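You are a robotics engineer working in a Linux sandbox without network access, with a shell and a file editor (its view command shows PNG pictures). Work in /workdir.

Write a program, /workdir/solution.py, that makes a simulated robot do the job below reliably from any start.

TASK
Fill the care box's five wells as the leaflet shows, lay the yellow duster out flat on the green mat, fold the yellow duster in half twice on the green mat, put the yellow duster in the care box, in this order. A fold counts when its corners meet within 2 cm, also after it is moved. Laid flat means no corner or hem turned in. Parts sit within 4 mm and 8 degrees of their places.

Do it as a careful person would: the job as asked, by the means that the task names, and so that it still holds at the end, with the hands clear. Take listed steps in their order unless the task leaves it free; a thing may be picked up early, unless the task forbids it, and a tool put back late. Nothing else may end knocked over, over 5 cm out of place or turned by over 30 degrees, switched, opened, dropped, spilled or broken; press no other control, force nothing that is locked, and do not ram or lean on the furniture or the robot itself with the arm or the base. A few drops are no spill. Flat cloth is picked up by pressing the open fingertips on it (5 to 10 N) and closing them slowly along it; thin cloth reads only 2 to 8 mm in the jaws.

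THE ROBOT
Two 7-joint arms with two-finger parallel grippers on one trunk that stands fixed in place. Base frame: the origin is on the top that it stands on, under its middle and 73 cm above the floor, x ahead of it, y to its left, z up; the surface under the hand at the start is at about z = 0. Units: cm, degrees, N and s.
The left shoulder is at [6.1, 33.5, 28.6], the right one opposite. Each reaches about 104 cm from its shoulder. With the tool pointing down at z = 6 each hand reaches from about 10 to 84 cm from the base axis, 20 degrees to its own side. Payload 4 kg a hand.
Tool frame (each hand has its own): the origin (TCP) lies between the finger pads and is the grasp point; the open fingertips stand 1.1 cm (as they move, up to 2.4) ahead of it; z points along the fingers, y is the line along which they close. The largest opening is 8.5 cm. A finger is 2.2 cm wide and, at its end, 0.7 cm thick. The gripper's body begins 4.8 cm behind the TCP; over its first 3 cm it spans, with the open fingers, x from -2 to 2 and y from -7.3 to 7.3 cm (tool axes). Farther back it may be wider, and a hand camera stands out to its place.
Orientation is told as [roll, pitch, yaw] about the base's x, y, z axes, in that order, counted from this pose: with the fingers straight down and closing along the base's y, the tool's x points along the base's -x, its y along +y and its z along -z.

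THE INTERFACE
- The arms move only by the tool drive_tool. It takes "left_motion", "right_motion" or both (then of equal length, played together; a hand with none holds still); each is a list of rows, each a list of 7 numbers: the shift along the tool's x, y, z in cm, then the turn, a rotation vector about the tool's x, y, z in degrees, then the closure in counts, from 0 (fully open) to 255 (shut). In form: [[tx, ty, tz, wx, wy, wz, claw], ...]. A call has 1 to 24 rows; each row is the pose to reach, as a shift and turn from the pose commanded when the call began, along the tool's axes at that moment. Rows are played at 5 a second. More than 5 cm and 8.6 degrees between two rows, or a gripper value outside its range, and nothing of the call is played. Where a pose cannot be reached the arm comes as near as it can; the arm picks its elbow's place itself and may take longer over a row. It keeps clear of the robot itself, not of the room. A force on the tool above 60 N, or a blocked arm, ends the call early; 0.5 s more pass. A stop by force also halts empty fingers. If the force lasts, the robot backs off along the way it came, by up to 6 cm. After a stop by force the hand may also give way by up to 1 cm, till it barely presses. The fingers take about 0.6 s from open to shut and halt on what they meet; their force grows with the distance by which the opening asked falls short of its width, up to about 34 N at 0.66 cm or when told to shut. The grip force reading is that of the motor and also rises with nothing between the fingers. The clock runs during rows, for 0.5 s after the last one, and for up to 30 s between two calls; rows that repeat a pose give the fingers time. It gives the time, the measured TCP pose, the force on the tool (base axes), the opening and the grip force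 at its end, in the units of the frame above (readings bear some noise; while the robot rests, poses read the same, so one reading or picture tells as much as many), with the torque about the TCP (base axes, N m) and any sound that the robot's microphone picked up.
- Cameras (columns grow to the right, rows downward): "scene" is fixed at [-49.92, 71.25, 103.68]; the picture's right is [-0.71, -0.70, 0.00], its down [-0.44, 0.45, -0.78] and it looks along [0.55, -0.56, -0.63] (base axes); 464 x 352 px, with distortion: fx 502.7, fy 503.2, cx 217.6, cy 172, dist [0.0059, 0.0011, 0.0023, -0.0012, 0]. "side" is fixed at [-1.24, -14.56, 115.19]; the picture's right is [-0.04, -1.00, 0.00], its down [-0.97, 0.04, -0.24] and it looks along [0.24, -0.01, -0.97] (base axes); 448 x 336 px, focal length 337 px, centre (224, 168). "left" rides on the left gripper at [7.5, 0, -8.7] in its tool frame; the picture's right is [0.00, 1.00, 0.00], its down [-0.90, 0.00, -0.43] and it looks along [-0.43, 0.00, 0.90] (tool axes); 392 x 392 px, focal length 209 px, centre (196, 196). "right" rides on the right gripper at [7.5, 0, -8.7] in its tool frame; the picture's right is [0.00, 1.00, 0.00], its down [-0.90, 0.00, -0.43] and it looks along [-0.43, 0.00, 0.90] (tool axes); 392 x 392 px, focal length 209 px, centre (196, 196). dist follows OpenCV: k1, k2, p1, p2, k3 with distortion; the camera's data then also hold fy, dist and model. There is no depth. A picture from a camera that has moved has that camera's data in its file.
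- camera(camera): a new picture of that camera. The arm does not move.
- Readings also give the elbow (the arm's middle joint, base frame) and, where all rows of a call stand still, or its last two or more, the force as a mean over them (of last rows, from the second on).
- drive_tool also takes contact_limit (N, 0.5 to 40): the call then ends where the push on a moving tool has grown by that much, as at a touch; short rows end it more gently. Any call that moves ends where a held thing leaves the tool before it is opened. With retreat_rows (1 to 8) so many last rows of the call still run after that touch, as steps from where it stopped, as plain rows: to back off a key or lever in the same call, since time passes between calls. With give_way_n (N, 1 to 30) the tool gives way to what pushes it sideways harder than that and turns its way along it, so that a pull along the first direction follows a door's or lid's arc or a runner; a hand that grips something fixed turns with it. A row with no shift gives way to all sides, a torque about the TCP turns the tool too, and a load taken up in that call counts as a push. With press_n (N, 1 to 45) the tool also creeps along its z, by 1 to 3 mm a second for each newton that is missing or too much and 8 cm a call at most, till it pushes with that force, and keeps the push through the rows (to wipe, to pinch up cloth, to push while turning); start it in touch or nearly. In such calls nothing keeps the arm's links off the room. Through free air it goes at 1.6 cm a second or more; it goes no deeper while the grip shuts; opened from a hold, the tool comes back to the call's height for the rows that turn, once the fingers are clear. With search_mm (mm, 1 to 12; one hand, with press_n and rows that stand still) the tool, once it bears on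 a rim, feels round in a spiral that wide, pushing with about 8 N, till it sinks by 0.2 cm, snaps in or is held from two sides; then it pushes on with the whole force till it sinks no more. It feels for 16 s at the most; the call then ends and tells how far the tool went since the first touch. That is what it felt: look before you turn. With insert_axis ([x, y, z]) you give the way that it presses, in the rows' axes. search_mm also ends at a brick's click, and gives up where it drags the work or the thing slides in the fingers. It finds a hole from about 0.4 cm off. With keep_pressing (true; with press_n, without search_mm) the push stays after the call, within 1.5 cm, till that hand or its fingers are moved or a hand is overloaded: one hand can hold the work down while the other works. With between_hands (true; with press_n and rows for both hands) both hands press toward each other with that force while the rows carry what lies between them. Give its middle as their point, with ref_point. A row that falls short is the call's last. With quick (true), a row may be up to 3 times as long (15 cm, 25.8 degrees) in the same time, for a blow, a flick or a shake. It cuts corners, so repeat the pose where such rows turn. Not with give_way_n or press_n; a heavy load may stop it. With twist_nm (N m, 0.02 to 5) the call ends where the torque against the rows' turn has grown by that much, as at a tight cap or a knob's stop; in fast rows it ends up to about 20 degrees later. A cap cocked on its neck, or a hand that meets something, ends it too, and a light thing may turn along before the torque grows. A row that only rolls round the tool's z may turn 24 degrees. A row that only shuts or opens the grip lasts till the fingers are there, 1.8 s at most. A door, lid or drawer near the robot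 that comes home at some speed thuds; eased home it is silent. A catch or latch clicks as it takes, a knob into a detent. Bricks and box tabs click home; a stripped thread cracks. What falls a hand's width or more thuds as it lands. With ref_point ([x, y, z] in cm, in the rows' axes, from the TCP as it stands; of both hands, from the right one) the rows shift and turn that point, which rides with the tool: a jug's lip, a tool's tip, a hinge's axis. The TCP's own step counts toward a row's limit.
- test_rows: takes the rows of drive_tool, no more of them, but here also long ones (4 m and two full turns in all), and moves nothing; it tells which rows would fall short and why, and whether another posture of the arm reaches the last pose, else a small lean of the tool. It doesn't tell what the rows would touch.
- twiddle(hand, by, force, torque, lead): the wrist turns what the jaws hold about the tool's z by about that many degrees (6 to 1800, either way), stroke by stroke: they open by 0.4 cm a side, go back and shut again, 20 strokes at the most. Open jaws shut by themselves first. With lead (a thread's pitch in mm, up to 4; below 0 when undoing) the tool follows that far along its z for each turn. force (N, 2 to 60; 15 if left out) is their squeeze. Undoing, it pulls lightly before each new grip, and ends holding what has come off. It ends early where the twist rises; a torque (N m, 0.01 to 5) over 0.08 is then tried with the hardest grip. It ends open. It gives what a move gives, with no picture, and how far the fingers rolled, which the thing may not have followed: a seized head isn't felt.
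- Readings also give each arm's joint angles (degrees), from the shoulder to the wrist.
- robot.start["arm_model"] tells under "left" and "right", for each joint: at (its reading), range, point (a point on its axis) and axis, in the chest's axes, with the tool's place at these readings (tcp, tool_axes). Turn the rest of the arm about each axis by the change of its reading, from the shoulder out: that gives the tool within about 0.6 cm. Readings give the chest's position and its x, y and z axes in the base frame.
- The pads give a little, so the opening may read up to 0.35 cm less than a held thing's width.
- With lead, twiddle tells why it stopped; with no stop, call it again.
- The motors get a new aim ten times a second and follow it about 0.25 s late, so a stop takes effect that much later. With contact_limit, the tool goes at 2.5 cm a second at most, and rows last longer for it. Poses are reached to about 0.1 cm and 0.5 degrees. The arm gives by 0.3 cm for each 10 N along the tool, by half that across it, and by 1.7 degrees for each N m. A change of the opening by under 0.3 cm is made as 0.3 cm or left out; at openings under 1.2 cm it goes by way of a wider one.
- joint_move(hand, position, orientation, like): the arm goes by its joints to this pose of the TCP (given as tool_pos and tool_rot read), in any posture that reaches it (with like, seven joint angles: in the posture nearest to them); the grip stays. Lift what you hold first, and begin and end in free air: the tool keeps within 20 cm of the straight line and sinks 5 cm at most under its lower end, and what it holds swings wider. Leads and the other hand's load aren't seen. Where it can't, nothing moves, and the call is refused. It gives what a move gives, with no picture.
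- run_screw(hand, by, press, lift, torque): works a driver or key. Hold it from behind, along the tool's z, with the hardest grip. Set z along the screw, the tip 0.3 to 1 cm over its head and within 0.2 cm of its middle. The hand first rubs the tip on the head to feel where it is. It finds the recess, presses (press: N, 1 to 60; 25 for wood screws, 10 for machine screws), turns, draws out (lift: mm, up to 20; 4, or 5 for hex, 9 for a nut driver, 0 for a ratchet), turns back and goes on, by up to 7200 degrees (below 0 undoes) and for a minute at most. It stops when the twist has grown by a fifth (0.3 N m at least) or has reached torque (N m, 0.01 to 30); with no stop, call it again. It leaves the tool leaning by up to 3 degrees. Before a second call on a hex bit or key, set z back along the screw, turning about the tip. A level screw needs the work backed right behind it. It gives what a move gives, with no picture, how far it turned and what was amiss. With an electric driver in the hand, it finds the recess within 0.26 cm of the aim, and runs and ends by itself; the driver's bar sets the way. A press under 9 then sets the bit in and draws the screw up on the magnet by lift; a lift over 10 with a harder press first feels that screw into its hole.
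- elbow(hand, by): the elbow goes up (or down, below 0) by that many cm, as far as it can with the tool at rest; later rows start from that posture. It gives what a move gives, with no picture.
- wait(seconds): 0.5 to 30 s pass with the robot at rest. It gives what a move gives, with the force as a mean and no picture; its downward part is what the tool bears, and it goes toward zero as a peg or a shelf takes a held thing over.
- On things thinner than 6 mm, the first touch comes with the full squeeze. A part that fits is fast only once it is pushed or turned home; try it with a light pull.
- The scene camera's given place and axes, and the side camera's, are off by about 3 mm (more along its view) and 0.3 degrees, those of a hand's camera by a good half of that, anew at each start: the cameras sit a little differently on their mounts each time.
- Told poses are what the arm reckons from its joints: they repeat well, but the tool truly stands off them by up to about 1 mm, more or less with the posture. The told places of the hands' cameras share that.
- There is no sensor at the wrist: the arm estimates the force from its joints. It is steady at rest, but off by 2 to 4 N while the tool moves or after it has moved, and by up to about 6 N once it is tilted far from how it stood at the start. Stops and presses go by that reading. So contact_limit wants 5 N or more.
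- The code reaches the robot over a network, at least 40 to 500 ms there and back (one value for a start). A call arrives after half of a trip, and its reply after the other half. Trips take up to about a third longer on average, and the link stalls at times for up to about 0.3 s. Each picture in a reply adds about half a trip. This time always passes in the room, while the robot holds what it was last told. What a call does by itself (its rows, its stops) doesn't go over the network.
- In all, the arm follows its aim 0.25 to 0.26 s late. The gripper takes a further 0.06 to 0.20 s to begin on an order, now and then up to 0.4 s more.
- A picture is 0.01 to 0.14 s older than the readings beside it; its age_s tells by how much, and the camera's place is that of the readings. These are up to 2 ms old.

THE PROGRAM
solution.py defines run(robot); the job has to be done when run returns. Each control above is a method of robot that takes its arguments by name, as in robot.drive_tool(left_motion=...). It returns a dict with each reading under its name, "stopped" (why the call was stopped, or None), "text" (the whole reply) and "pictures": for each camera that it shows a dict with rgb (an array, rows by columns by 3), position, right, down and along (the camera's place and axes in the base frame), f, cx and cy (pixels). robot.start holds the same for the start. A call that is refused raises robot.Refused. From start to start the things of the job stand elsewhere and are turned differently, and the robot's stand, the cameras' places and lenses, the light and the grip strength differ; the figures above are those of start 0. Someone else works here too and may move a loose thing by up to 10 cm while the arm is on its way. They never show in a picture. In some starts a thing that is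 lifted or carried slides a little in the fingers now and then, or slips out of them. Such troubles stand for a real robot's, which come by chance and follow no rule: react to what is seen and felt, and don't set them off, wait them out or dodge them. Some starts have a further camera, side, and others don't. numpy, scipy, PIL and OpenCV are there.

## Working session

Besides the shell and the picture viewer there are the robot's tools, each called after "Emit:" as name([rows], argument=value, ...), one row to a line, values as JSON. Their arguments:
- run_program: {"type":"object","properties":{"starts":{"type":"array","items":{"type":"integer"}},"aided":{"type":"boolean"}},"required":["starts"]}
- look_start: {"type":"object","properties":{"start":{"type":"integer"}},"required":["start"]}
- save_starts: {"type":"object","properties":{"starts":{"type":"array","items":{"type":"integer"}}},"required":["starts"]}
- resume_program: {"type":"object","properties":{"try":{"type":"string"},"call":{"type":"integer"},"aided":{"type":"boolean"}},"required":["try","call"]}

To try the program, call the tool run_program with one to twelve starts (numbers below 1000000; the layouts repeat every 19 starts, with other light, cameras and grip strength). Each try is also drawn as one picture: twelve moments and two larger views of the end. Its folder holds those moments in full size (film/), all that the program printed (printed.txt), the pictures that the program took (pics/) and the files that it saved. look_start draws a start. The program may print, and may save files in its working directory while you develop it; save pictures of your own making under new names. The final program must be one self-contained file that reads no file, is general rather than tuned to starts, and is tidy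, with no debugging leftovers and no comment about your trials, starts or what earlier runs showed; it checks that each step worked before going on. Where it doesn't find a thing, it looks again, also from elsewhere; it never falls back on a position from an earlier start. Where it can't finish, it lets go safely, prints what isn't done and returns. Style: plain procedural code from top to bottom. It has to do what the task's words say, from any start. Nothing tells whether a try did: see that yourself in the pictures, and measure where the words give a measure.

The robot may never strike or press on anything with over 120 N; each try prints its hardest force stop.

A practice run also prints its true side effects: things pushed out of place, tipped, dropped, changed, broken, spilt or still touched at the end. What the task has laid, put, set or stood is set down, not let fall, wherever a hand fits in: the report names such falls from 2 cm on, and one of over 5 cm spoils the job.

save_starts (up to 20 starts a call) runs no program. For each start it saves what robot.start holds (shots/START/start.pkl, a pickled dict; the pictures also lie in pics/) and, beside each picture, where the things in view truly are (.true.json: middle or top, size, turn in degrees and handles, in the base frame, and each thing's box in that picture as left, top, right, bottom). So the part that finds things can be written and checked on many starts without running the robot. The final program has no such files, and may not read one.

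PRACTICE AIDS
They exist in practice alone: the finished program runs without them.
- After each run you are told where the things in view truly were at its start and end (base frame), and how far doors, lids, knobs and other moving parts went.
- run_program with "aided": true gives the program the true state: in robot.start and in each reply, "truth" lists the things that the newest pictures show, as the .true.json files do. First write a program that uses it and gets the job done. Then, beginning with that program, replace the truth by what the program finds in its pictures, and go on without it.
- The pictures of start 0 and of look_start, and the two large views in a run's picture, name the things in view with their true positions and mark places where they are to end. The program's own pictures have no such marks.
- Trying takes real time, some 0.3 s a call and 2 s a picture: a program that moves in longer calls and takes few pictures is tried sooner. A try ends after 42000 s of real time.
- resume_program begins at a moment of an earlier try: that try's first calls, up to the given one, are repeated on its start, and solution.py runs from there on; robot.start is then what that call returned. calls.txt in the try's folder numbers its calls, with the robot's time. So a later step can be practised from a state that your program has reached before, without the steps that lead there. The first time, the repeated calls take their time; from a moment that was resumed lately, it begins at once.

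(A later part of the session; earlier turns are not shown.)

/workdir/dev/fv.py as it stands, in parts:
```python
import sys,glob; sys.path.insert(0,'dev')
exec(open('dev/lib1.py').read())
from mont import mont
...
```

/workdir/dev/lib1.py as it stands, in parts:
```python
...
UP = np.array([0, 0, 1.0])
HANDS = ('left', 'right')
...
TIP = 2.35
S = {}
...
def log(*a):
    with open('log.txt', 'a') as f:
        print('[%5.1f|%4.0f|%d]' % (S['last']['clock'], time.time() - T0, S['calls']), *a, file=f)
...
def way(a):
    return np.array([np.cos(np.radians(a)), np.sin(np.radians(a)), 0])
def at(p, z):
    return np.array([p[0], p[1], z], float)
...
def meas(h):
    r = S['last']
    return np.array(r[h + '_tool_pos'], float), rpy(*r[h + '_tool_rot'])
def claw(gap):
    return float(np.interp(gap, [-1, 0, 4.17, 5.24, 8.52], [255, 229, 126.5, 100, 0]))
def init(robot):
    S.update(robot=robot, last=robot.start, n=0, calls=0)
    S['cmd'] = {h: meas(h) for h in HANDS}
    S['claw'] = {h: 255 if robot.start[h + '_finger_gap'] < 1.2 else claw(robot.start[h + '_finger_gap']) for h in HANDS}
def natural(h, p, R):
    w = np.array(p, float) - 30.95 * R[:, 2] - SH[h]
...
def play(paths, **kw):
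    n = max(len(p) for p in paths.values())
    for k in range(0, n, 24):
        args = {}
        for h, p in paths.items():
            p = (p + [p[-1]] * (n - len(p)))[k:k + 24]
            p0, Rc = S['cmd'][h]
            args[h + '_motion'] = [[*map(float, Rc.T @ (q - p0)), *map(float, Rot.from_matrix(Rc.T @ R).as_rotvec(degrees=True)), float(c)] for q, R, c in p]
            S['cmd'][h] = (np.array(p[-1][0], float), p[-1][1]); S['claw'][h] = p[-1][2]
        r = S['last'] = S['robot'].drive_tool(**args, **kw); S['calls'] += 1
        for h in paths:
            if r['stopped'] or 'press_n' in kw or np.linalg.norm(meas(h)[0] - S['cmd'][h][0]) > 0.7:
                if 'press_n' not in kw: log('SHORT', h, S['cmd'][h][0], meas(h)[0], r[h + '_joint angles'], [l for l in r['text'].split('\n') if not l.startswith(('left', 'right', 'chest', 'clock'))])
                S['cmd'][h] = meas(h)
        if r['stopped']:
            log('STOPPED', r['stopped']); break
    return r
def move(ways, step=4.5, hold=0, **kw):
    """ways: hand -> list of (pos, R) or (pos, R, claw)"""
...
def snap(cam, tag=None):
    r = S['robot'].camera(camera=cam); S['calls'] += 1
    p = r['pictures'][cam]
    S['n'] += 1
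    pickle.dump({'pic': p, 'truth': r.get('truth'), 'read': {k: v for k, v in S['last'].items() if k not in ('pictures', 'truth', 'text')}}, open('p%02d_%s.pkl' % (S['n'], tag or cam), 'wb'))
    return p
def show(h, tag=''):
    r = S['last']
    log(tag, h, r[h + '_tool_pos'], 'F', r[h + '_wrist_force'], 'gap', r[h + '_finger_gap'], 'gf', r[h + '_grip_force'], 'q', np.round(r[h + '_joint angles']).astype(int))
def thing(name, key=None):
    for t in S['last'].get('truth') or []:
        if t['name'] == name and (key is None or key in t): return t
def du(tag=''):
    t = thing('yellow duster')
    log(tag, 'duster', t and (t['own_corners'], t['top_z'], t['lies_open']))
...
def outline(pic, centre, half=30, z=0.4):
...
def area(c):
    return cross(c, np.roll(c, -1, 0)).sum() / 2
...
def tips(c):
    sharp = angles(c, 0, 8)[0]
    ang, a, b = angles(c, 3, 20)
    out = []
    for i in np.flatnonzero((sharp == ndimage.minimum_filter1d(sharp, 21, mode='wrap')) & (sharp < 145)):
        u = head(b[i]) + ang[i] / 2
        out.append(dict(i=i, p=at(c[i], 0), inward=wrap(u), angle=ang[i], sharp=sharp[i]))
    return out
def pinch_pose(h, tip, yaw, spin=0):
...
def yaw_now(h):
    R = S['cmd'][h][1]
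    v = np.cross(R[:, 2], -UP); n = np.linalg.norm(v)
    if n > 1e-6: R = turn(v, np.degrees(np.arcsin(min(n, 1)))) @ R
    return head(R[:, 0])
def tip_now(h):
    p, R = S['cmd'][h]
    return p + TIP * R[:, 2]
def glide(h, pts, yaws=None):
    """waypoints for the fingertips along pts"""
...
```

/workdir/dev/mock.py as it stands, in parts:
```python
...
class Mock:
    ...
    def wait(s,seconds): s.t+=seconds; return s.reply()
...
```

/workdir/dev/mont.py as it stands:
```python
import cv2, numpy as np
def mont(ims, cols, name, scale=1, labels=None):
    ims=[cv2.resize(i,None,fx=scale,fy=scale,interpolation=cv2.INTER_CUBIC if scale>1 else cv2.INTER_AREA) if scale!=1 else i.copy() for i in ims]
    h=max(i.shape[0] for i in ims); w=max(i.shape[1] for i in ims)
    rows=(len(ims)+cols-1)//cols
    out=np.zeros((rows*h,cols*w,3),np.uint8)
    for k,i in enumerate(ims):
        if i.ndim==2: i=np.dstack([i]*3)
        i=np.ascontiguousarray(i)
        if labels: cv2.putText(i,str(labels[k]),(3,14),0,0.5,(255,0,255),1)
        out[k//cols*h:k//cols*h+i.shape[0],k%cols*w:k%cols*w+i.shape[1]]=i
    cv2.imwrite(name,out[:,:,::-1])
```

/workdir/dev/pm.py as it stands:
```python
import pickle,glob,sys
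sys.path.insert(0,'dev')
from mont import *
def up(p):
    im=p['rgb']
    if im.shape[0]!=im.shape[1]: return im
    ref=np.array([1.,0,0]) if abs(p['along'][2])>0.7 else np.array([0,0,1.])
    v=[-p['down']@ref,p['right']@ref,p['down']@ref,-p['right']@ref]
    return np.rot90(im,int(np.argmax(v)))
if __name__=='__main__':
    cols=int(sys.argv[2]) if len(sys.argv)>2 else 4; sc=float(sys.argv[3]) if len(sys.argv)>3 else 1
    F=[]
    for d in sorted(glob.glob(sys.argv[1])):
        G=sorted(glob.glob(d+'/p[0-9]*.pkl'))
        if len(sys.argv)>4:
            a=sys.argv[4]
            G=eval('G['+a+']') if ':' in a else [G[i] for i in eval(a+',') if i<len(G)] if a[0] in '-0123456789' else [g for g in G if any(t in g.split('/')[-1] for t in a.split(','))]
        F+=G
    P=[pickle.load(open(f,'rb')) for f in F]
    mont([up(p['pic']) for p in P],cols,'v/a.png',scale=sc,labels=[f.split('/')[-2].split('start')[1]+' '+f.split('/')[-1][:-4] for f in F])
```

View /workdir/v/a.png

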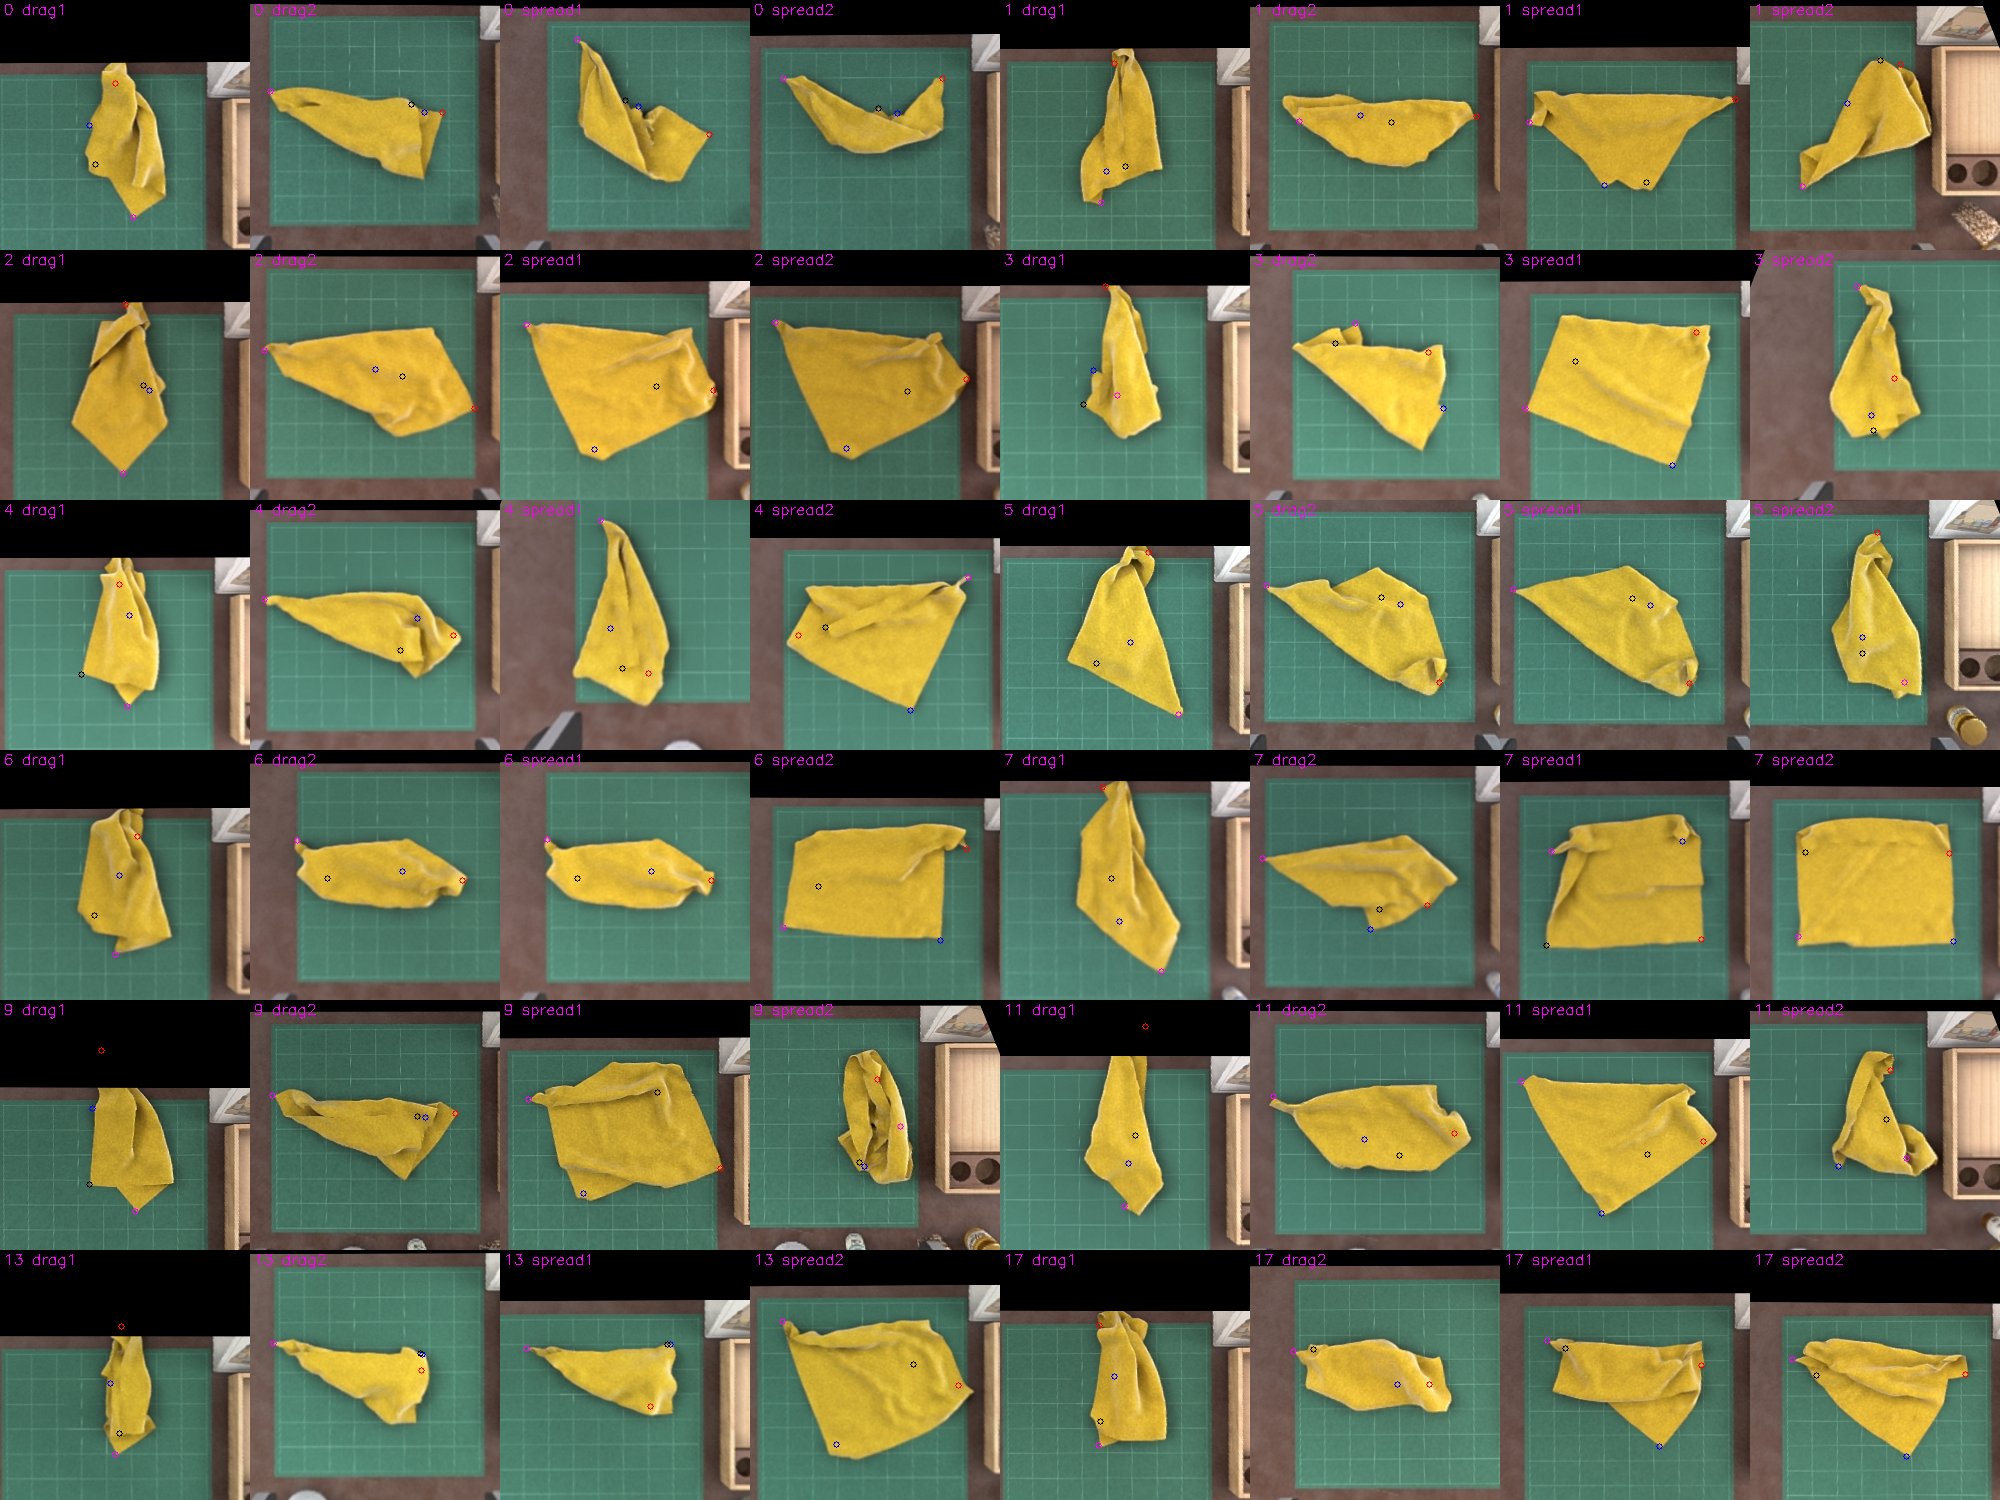

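```bash
cd /workdir; for s in 5 6 13 1 3 9 11 4; do echo == $s; grep -E "pinch (l|r)|STOPPED|pinch pose" runs/006_start$s/log.txt | tail -n +5 | cut -c1-125 | sed 's/pinch //; s/stopped in //'; done | head -90; grep -h "truly" -r runs/006_start7/printed.txt; sed -n '24,36p' runs/006_start7/calls.txt
```

```text
== 5
[ 74.4| 648|19] pose left [44.4 51.4  0.3] yaw 75 tilt 0 dev 0
[ 74.4| 648|19] pose right [41.9 24.   0.3] yaw 127 tilt 0 dev 0
[ 81.7| 700|21] STOPPED row 5 (left hand): the held thing left the tool; the commanded pose is now the measured on
[ 81.7| 701|21] left [44.39, 51.5, 2.59] F [0.2, -1.6, 0.4] gap 2.75 gf 0.0 q [-17  40  13 111 -16  31 -34]
[ 81.7| 701|21] right [42.12, 24.05, 2.8] F [-0.8, -1.5, 1.3] gap 2.69 gf 0.7 q [ 52  67 -19  48  19  67  60]
[ 96.9| 769|27] pose left [47.5 32.1  0.3] yaw -10 tilt 0 dev 0
[ 96.9| 769|27] pose right [26.5 21.4  0.3] yaw 20 tilt 0 dev 0
[104.7| 850|29] left [47.7, 32.01, 2.86] F [-1.1, -0.4, 6.3] gap 0.08 gf 30.9 q [  0  39  -1 112   2  28   8]
[104.7| 850|29] right [26.51, 21.59, 2.83] F [0.3, -1.9, 7.0] gap 0.24 gf 25.3 q [ 67  54  -4  76   4  51 -52]
[107.8| 894|30] STOPPED row 12 (left hand): the held thing left the tool; the commanded pose is now the measured o
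== 6
[ 74.9| 706|18] pose left [45.5 32.8  0.3] yaw 49 tilt 0 dev 0
[ 74.9| 706|18] pose right [38.1  4.3  0.3] yaw 53 tilt 0 dev 0
[ 81.7| 750|20] STOPPED row 5 (left hand): the held thing left the tool; the commanded pose is now the measured on
[ 81.7| 750|20] left [45.34, 32.83, 2.54] F [0.3, -0.7, -0.7] gap 2.61 gf 0.2 q [-20  42 -30 116  39  32 -86]
[ 81.7| 750|20] right [38.22, 4.43, 3.0] F [-0.2, 0.5, 2.4] gap 2.48 gf 0.8 q [ 37  46 -18  96  20  40 -13]
[ 97.2| 817|26] pose left [41.8 32.1  0.3] yaw -66 tilt 0 dev 0
[ 97.2| 817|26] pose right [38.4  4.1  0.3] yaw 51 tilt 0 dev 0
[111.1| 997|28] left [41.97, 32.03, 2.89] F [1.5, -0.8, 7.1] gap 0.63 gf 3.8 q [-41  61 -70 122  74  59  -5]
[111.1| 997|28] right [38.48, 4.31, 2.95] F [-0.5, 1.4, 7.0] gap 0.23 gf 33.9 q [ 36  47 -20  96  23  41 -17]
== 13
[ 65.4| 690|18] pose left [39.5 36.1  0.3] yaw 73 tilt 0 dev 0
[ 65.4| 690|18] pose right [36.  11.   0.3] yaw 132 tilt 0 dev 0
[ 73.4| 789|20] left [39.28, 36.11, 2.65] F [0.2, -1.2, 6.7] gap 1.12 gf 33.4 q [ -23   37  -24  127   39   23 -106]
[ 73.4| 789|20] right [36.17, 11.05, 3.1] F [-0.3, -0.8, 7.6] gap 0.92 gf 31.6 q [ 38  53 -30  87  32  49  52]
[ 88.1| 987|26] pose left [47.6 28.8  0.3] yaw -107 tilt 0 dev 0
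[ 88.1| 987|26] pose right [37.8  5.2  0.3] yaw 39 tilt 0 dev 0
[101.2|1173|28] left [47.77, 28.84, 2.63] F [3.2, 0.9, 6.9] gap 1.16 gf 34.7 q [-36  73 -80 110  78  75  37]
[101.2|1173|28] right [37.7, 5.24, 2.92] F [-0.3, 0.5, 6.8] gap 0.6 gf 5.5 q [ 39  47 -19  95  21  42 -28]
== 1
[ 65.2| 657|19] pose left [43.3 29.6  0.3] yaw 65 tilt 0 dev 0
[ 65.2| 657|19] pose right [41.  -4.   0.3] yaw 92 tilt 0 dev 0
[ 77.3| 813|21] left [43.5, 29.55, 2.69] F [-3.3, 2.3, 7.1] gap 0.31 gf 5.9 q [-10  39 -20 119  28  26 -96]
[ 77.3| 813|21] right [41.23, -3.85, 2.83] F [-1.0, -0.9, 7.7] gap 0.23 gf 21.9 q [ 27  44 -19 104  23  36  32]
[ 90.1| 976|27] pose left [51.8 31.3  0.3] yaw 37 tilt 0 dev 0
[ 90.1| 976|27] pose right [36.7 10.6  0.3] yaw 25 tilt 0 dev 0
[102.0|1161|29] left [51.76, 31.26, 2.86] F [-1.5, 3.0, 7.0] gap 0.81 gf 4.4 q [-17  46 -29 103  33  39 -68]
[102.0|1161|29] right [36.59, 10.63, 2.78] F [0.0, -1.4, 6.5] gap 0.29 gf 6.6 q [ 45  50 -17  88  19  45 -44]
[103.2|1180|30] STOPPED row 3 (left hand): the held thing left the tool; the commanded pose is now the measured on
== 3
[ 67.5| 567|18] pose left [44.6 41.6  0.3] yaw 81 tilt 0 dev 0
[ 67.5| 567|18] pose right [43.1 15.9  0.3] yaw -33 tilt 0 dev 0
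[ 80.0| 707|20] left [44.77, 41.59, 2.76] F [-1.0, -3.5, 7.0] gap 0.76 gf 30.1 q [-19  38  -9 115  12  27 -80]
[ 80.0| 707|20] right [43.15, 16.05, 2.82] F [0.0, 2.0, 7.2] gap 0.56 gf 4.4 q [ 54  57   3  67  -3  56 -84]
[ 92.8| 834|26] pose left [38.2 42.7  0.3] yaw -67 tilt 0 dev 0
[ 92.8| 834|26] pose right [28.4 16.8  0.3] yaw 25 tilt 0 dev 0
[ 99.1| 884|28] left [38.02, 42.54, 2.77] F [-2.8, -3.1, 6.8] gap 0.2 gf 44.1 q [-35  37 -25 127  39  24  45]
[ 99.1| 884|28] right [28.37, 16.81, 2.74] F [0.7, 0.2, 7.6] gap 0.0 gf 28.7 q [ 61  50  -8  84  10  46 -48]
== 9
[ 69.0| 717|19] pose left [40.2 45.8  0.3] yaw 66 tilt 0 dev 0
[ 69.0| 717|19] pose right [27.  22.4  0.3] yaw 5 tilt 0 dev 0
[ 75.9| 793|21] left [40.12, 45.77, 2.75] F [-1.5, -0.1, 7.0] gap 0.27 gf 41.8 q [-44  41 -34 121  45  31 -89]
[ 75.9| 793|21] right [27.2, 22.69, 2.85] F [-0.4, 0.5, 8.0] gap 0.27 gf 41.7 q [ 70  54   1  73  -1  52 -64]
[ 89.4| 971|27] pose left [28.4 34.   0.3] yaw -34 tilt -11 dev 0
[ 89.4| 971|27] pose right [32.9  8.6  0.3] yaw 65 tilt 0 dev 0
[ 96.5|1046|29] left [28.73, 33.71, 2.83] F [-1.0, 0.0, 7.7] gap 0.0 gf 33.4 q [-39  56 -67 137  69  58 -47]
[ 96.5|1046|29] right [33.07, 8.91, 2.79] F [-0.6, 1.4, 8.0] gap 0.24 gf 41.6 q [ 50  46 -12  95  13  40  -3]
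== 11
[ 74.6| 611|19] pose left [39.1 47.8  0.3] yaw 72 tilt 0 dev 0
[ 74.6| 611|19] pose right [41.  18.8  0.3] yaw 144 tilt 0 dev 0
[ 91.8| 828|21] left [39.06, 47.77, 2.63] F [-1.1, -0.7, 6.8] gap 0.2 gf 34.9 q [-20  36   5 122  -8  23 -39]
[ 91.8| 828|21] right [41.06, 18.83, 3.02] F [-0.3, -1.3, 7.2] gap 0.6 gf 6.9 q [ 46  61 -23  63  24  60  74]
[105.8| 976|27] pose left [25.4 28.8  0.3] yaw -14 tilt -14 dev 0
[105.8| 976|27] pose right [38.6  9.   0.3] yaw 81 tilt 0 dev 0
[112.9|1056|29] left [25.97, 28.41, 2.94] F [-1.5, -2.6, 9.7] gap 0.12 gf 34.8 q [  9  33  -5 138   8  24  -8]
[112.9|1056|29] right [38.44, 9.12, 2.9] F [-2.5, 2.0, 7.1] gap 0.24 gf 35.2 q [ 43  50 -16  87  17  45  16]
[115.1|1090|30] STOPPED row 9 (left hand): the held thing left the tool; the commanded pose is now the measured on
== 4
[ 71.9| 683|19] pose left [44.5 51.9  0.3] yaw 78 tilt 0 dev 0
[ 71.9| 683|19] pose right [32.4 24.2  0.3] yaw -1 tilt 0 dev 0
[ 77.9| 730|21] STOPPED row 5 (left hand): the held thing left the tool; the commanded pose is now the measured on
[ 77.9| 730|21] left [44.56, 52.0, 2.62] F [-1.3, 2.3, 0.3] gap 2.64 gf 0.0 q [-32  41  -9 110  11  30 -62]
[ 77.9| 730|21] right [32.46, 24.42, 2.83] F [0.8, 0.5, 0.0] gap 2.68 gf 0.4 q [ 66  59   3  63  -3  58 -65]
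[ 92.2| 869|27] pose left [25.6 52.2  0.3] yaw 118 tilt -1 dev 0
[ 92.2| 870|27] pose right [53.1 47.1  0.3] yaw 45 tilt 46 dev 10
[106.9|1067|29] left [25.73, 52.41, 2.76] F [0.1, 0.3, 7.6] gap 1.16 gf 42.2 q [-50  31  -6 138   9  10 -81]
[106.9|1067|29] right [53.0, 47.15, 2.62] F [-2.0, -3.2, 6.7] gap 0.23 gf 41.7 q [ 66  82   9  26  16  29 -35]
24 83.6 s drive_tool
25 87.3 s drive_tool
26 90.1 s drive_tool
27 90.1 s camera
28 92.8 s drive_tool
29 96.4 s drive_tool
30 99.2 s drive_tool
31 99.2 s camera
32 103.1 s drive_tool
33 106.1 s drive_tool
34 108.8 s drive_tool
35 108.9 s camera
```

```bash
cd /workdir; python3 - <<'E'
s=open('dev/lib1.py').read()
s=s.replace("""                S['cmd'][h] = meas(h)
        if r['stopped']:""","""                S['cmd'][h] = meas(h)
                if 'press_n' in kw and not r['stopped']:
                    S['cmd'][h] = (meas(h)[0] + 0.03 * kw['press_n'] * meas(h)[1][:, 2], meas(h)[1])
        if r['stopped']:""")
s=s.replace("""    S.update(robot=robot, last=robot.start, n=0, calls=0)
""","""    S.update(robot=robot, last=robot.start, n=0, calls=0)
    if 'clock' not in robot.start: S['last'] = robot.wait(seconds=0.5)
    st = S['last']
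""").replace("robot.start[h + '_finger_gap']","st[h + '_finger_gap']")
s+='''
def stay(hands, cs, dz=None, **kw):
    dz = [0] * len(cs) if dz is None else dz
    return play({h: [(S['cmd'][h][0] + UP * z, S['cmd'][h][1], c) for c, z in zip(cs, dz)] for h in hands}, **kw)
def shows(hands, tag=''):
    for h in hands: show(h, tag)
def park(mat):
    return np.array([32, mat[1] - 40, 24.0])
def look(mat, tag, centre=None, z=37):
    centre = mat if centre is None else centre
    ways = {'left': [(*w, 0) for w in glide('left', [at(centre, z) + [2, 0, 0]], [0])]}
    ways['right'] = glide('right', [at(tip_now('right'), 20) * .7 + .3 * park(mat), park(mat)], [yaw_now('right'), 30])[1::2]
    move(ways)
    c = outline(snap('left', tag), centre)
    T = tips(c); du(tag)
    log('area %.0f' % area(c), [(t['p'][:2].round(1).tolist(), int(t['angle']), int(t['sharp'])) for t in T])
    return c, T
def hover(poses, gap):
    ways = {}
    for h, (p, R, y) in poses.items():
        ways[h] = [(*w, claw(gap)) for w in glide(h, [p + TIP * R[:, 2] + UP * 10], [y])[:-1]] + [(p + UP * 9, R), (p + UP * 0.3, R)]
    move(ways)
'''
open('dev/lib1.py','w').write(s)
E
cat > dev/e5.py <<'E'
def run(robot):
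    init(robot)
    mat = np.array([39.5, 13.5, 0]); C = np.array(thing('yellow duster')['own_corners'])
    g = {'left': at(C[2], .3) + 2.8 * way(-47), 'right': at(C[1], .3) + 2.8 * way(43)}
    ps = {'left': pinch_pose('left', g['left'], -47), 'right': pinch_pose('right', g['right'], 43)}
    hover(ps, 3.5); shows(HANDS, 'hover')
    stay(HANDS, [claw(3.5)] * 3, press_n=6); shows(HANDS, 'press'); snap('left', 'press'); snap('right', 'press')
    stay(HANDS, [claw(x) for x in (2.9, 2.3, 1.7, 1.1)], [.03, .05, .08, .1]); shows(HANDS, 'close1')
    stay(HANDS, [claw(.5), 255, 255], [.05, .2, .25]); shows(HANDS, 'close2'); du(); snap('left', 'shut'); snap('right', 'shut')
    w = np.linalg.norm(tip_now('left') - tip_now('right')); log('w', w)
    def both(keys):
        return {h: glide(h, [np.array([x, mat[1] + s * (w + e) / 2, z]) for x, z, e in keys]) for h, s in (('left', 1), ('right', -1))}
    move(both([(36, 8, 0), (48, 27, 0), (62, 33, 0)]), hold=2); du('curtain'); shows(HANDS); snap('left', 'curt'); snap('scene')
    move(both([(62, 31, 0), (57, 25, 0), (46, 11, 0)]), step=3); du('half')
    move(both([(36, 3.5, 0), (27, 1.0, 0)]), step=3); du('laid'); shows(HANDS); snap('left', 'laid'); snap('right', 'laid')
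    ps = {h: pinch_pose(h, at(tip_now(h), .3), yaw_now(h)) for h in HANDS}
    move({h: [(p + UP * .2, R)] for h, (p, R, y) in ps.items()})
    stay(HANDS, [255] * 2, press_n=4); shows(HANDS, 'press')
    stay(HANDS, [claw(x) for x in (1, 2, 3, 4, 5)], [0, -.02, -.05, -.12, -.25]); shows(HANDS, 'open'); snap('left', 'open'); snap('right', 'open')
    stay(HANDS, [claw(5)] * 3, [1, 3, 6])
    look(mat, 'end')
E
cat dev/lib1.py dev/e5.py > solution.py; python3 dev/mock.py 7
```

```text
reach left [22.9 46.3  4.5] 25.4 t 16.900000000000002
7 done 44.199999999999996
```

Emit:
resume_program(try="runs/006_start7", call=34, aided=true)

```text
start 7: the program ran to its end; ended at 134 s after 23 calls; force stops 0; side effects: none; picture: runs/007_start7/film.png
truly, at the start (base frame, cm): oak oil bottle middle [13.2, -15.5, 5.3], turned -144.0 degrees; beeswax jar middle [20.5, -39.7, 2.4], turned -94.0 degrees; green touch-up pot middle [22.1, -25.7, 2.8], turned -173.0 degrees; blue touch-up pot middle [19.7, -11.7, 2.8], turned 8.0 degrees; cork block middle [36.1, -39.4, 3.5], turned -93.0 degrees; yellow duster middle [33.1, 50.7, 1.7], its own corners [[40.7, 51.5, 0.1], [32.2, 49.3, 1.0], [19.3, 51.5, 0.1], [38.0, 54.9, 1.2]], 27% lying open; green mat top [39.5, 13.5, 0.2], turned -90.0 degrees; care box top [44.1, -23.5, 0.8], turned -90.0 degrees; care box middle [41.0, -23.5, 1.8], turned -90.0 degrees; care leaflet middle [65.4, -29.0, 13.3], turned -90.0 degrees
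truly, at the end (base frame, cm): oak oil bottle middle [13.2, -15.5, 5.3], turned -144.0 degrees; beeswax jar middle [20.5, -39.7, 2.4], turned -94.0 degrees; green touch-up pot middle [22.1, -25.7, 2.8], turned -173.0 degrees; blue touch-up pot middle [19.7, -11.7, 2.8], turned 8.0 degrees; cork block middle [36.1, -39.4, 3.5], turned -93.0 degrees; yellow duster middle [43.1, 23.3, 1.6], its own corners [[61.6, 18.9, 0.1], [45.2, 29.9, 0.3], [25.0, 31.1, 0.3], [45.8, 31.3, 1.6]], 28% lying open; green mat top [39.5, 13.5, 0.2], turned -90.0 degrees; care box top [44.1, -23.5, 0.8], turned -90.0 degrees; care box middle [41.0, -23.5, 1.8], turned -90.0 degrees; care leaflet middle [65.4, -29.0, 13.3], turned -90.0 degrees
```

```bash
cd /workdir; d=$(ls -d runs/* | tail -1); echo $d; cut -c1-170 $d/log.txt; python3 dev/pm.py $d 6 0.8
```

```text
runs/007_start7
[108.8|1071|0] pinch pose left [34.6 27.2  0.3] yaw -47 tilt 0 dev 0
[108.8|1071|0] pinch pose right [33.7 -0.1  0.3] yaw 43 tilt 0 dev 0
[111.5|1083|1] hover left [34.63, 27.29, 2.93] F [1.7, 1.0, 0.9] gap 3.81 gf 0.1 q [-138  -40 -132  134  -62   33  103]
[111.5|1083|1] hover right [33.7, -0.24, 2.8] F [0.1, -0.9, -0.9] gap 3.75 gf 0.2 q [ 38  42 -18 109  23  33 -28]
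[112.7|1095|2] press left [34.66, 27.27, 2.7] F [0.5, 0.7, 4.8] gap 3.81 gf 0.2 q [-138  -40 -132  134  -63   32  104]
[112.7|1095|2] press right [33.74, -0.19, 2.63] F [-1.5, -2.2, 8.1] gap 3.81 gf 0.9 q [ 38  42 -18 109  23  33 -27]
[114.6|1115|5] close1 left [34.62, 27.1, 2.83] F [-0.8, -1.9, 7.5] gap 1.71 gf 0.8 q [-138  -40 -132  134  -62   33  103]
[114.6|1115|5] close1 right [33.82, 0.08, 2.8] F [-1.1, 2.1, 6.9] gap 1.59 gf 1.9 q [ 38  42 -18 109  23  33 -28]
[115.9|1135|6] close2 left [34.59, 27.23, 2.9] F [0.2, -1.6, 1.7] gap 0.36 gf 6.6 q [-138  -40 -131  134  -62   33  103]
[115.9|1135|6] close2 right [33.78, -0.14, 2.78] F [0.5, 0.5, 2.6] gap 0.0 gf 21.8 q [ 37  42 -18 109  22  33 -27]
[115.9|1135|6]  duster ([[48.7, -0.1, 1.3], [31.7, -1.3, 0.4], [33.2, 29.3, 0.3], [48.2, 27.2, 0.6]], 2.3, 0.69)
[115.9|1139|8] w 27.491107179801517
[119.4|1183|9] curtain duster ([[66.6, 16.7, 0.4], [57.4, 26.5, 6.2], [58.4, 28.8, 32.6], [62.9, 31.7, 10.4]], 33.9, 0.14)
[119.4|1183|9]  left [61.97, 27.18, 35.4] F [0.3, -0.3, 0.0] gap 0.33 gf 5.5 q [-156  -44 -119   45  -39  106   63]
[119.4|1183|9]  right [61.72, -0.47, 35.14] F [0.8, 0.8, -0.3] gap 0.0 gf 21.7 q [ 24  45 -22  34  16  94   7]
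[122.2|1224|12] half duster ([[63.7, 16.7, 0.1], [57.5, 27.7, 0.3], [42.5, 29.2, 10.4], [57.9, 29.4, 0.4]], 11.8, 0.21)
[124.4|1258|13] laid duster ([[61.6, 18.9, 0.1], [45.3, 29.9, 0.3], [24.2, 30.4, 0.9], [45.9, 31.4, 1.2]], 5.1, 0.27)
[124.4|1258|13]  left [27.33, 27.13, 3.37] F [0.4, -0.3, 1.3] gap 0.33 gf 5.6 q [-130  -42 -125  137  -52   40   94]
[124.4|1258|13]  right [26.9, -0.25, 3.14] F [0.9, -0.4, -1.0] gap 0.0 gf 21.7 q [ 46  38 -16 117  22  28 -35]
[124.4|1263|15] pinch pose left [27.  27.2  0.3] yaw -47 tilt -12 dev 0
[124.4|1263|15] pinch pose right [27.  -0.2  0.3] yaw 43 tilt 0 dev 0
[126.5|1287|17] press left [27.37, 26.86, 3.03] F [0.4, -0.4, 3.1] gap 0.33 gf 5.4 q [-121  -45 -123  136  -51   38   86]
[126.5|1287|17] press right [26.98, -0.24, 2.59] F [0.8, -1.0, 4.2] gap 0.0 gf 21.8 q [ 46  39 -15 117  22  27 -35]
[129.3|1315|18] open left [27.26, 26.82, 2.73] F [1.4, -0.8, 2.7] gap 4.95 gf 0.0 q [-121  -45 -123  137  -52   38   86]
[129.3|1315|18] open right [27.01, -0.29, 2.31] F [0.6, 0.6, 2.3] gap 5.04 gf 0.1 q [ 46  39 -15 117  22  26 -35]
[133.8|1336|23] end duster ([[61.6, 18.9, 0.1], [45.2, 29.9, 0.3], [25.0, 31.1, 0.3], [45.8, 31.3, 1.6]], 4.8, 0.28)
[133.8|1336|23] area 244 [([53.4, 16.2], 111, 131), ([60.9, 19.2], 33, 16), ([45.7, 31.2], 98, 88), ([40.1, 30.8], 164, 142), ([24.9, 30.6], 36, 84)]
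```

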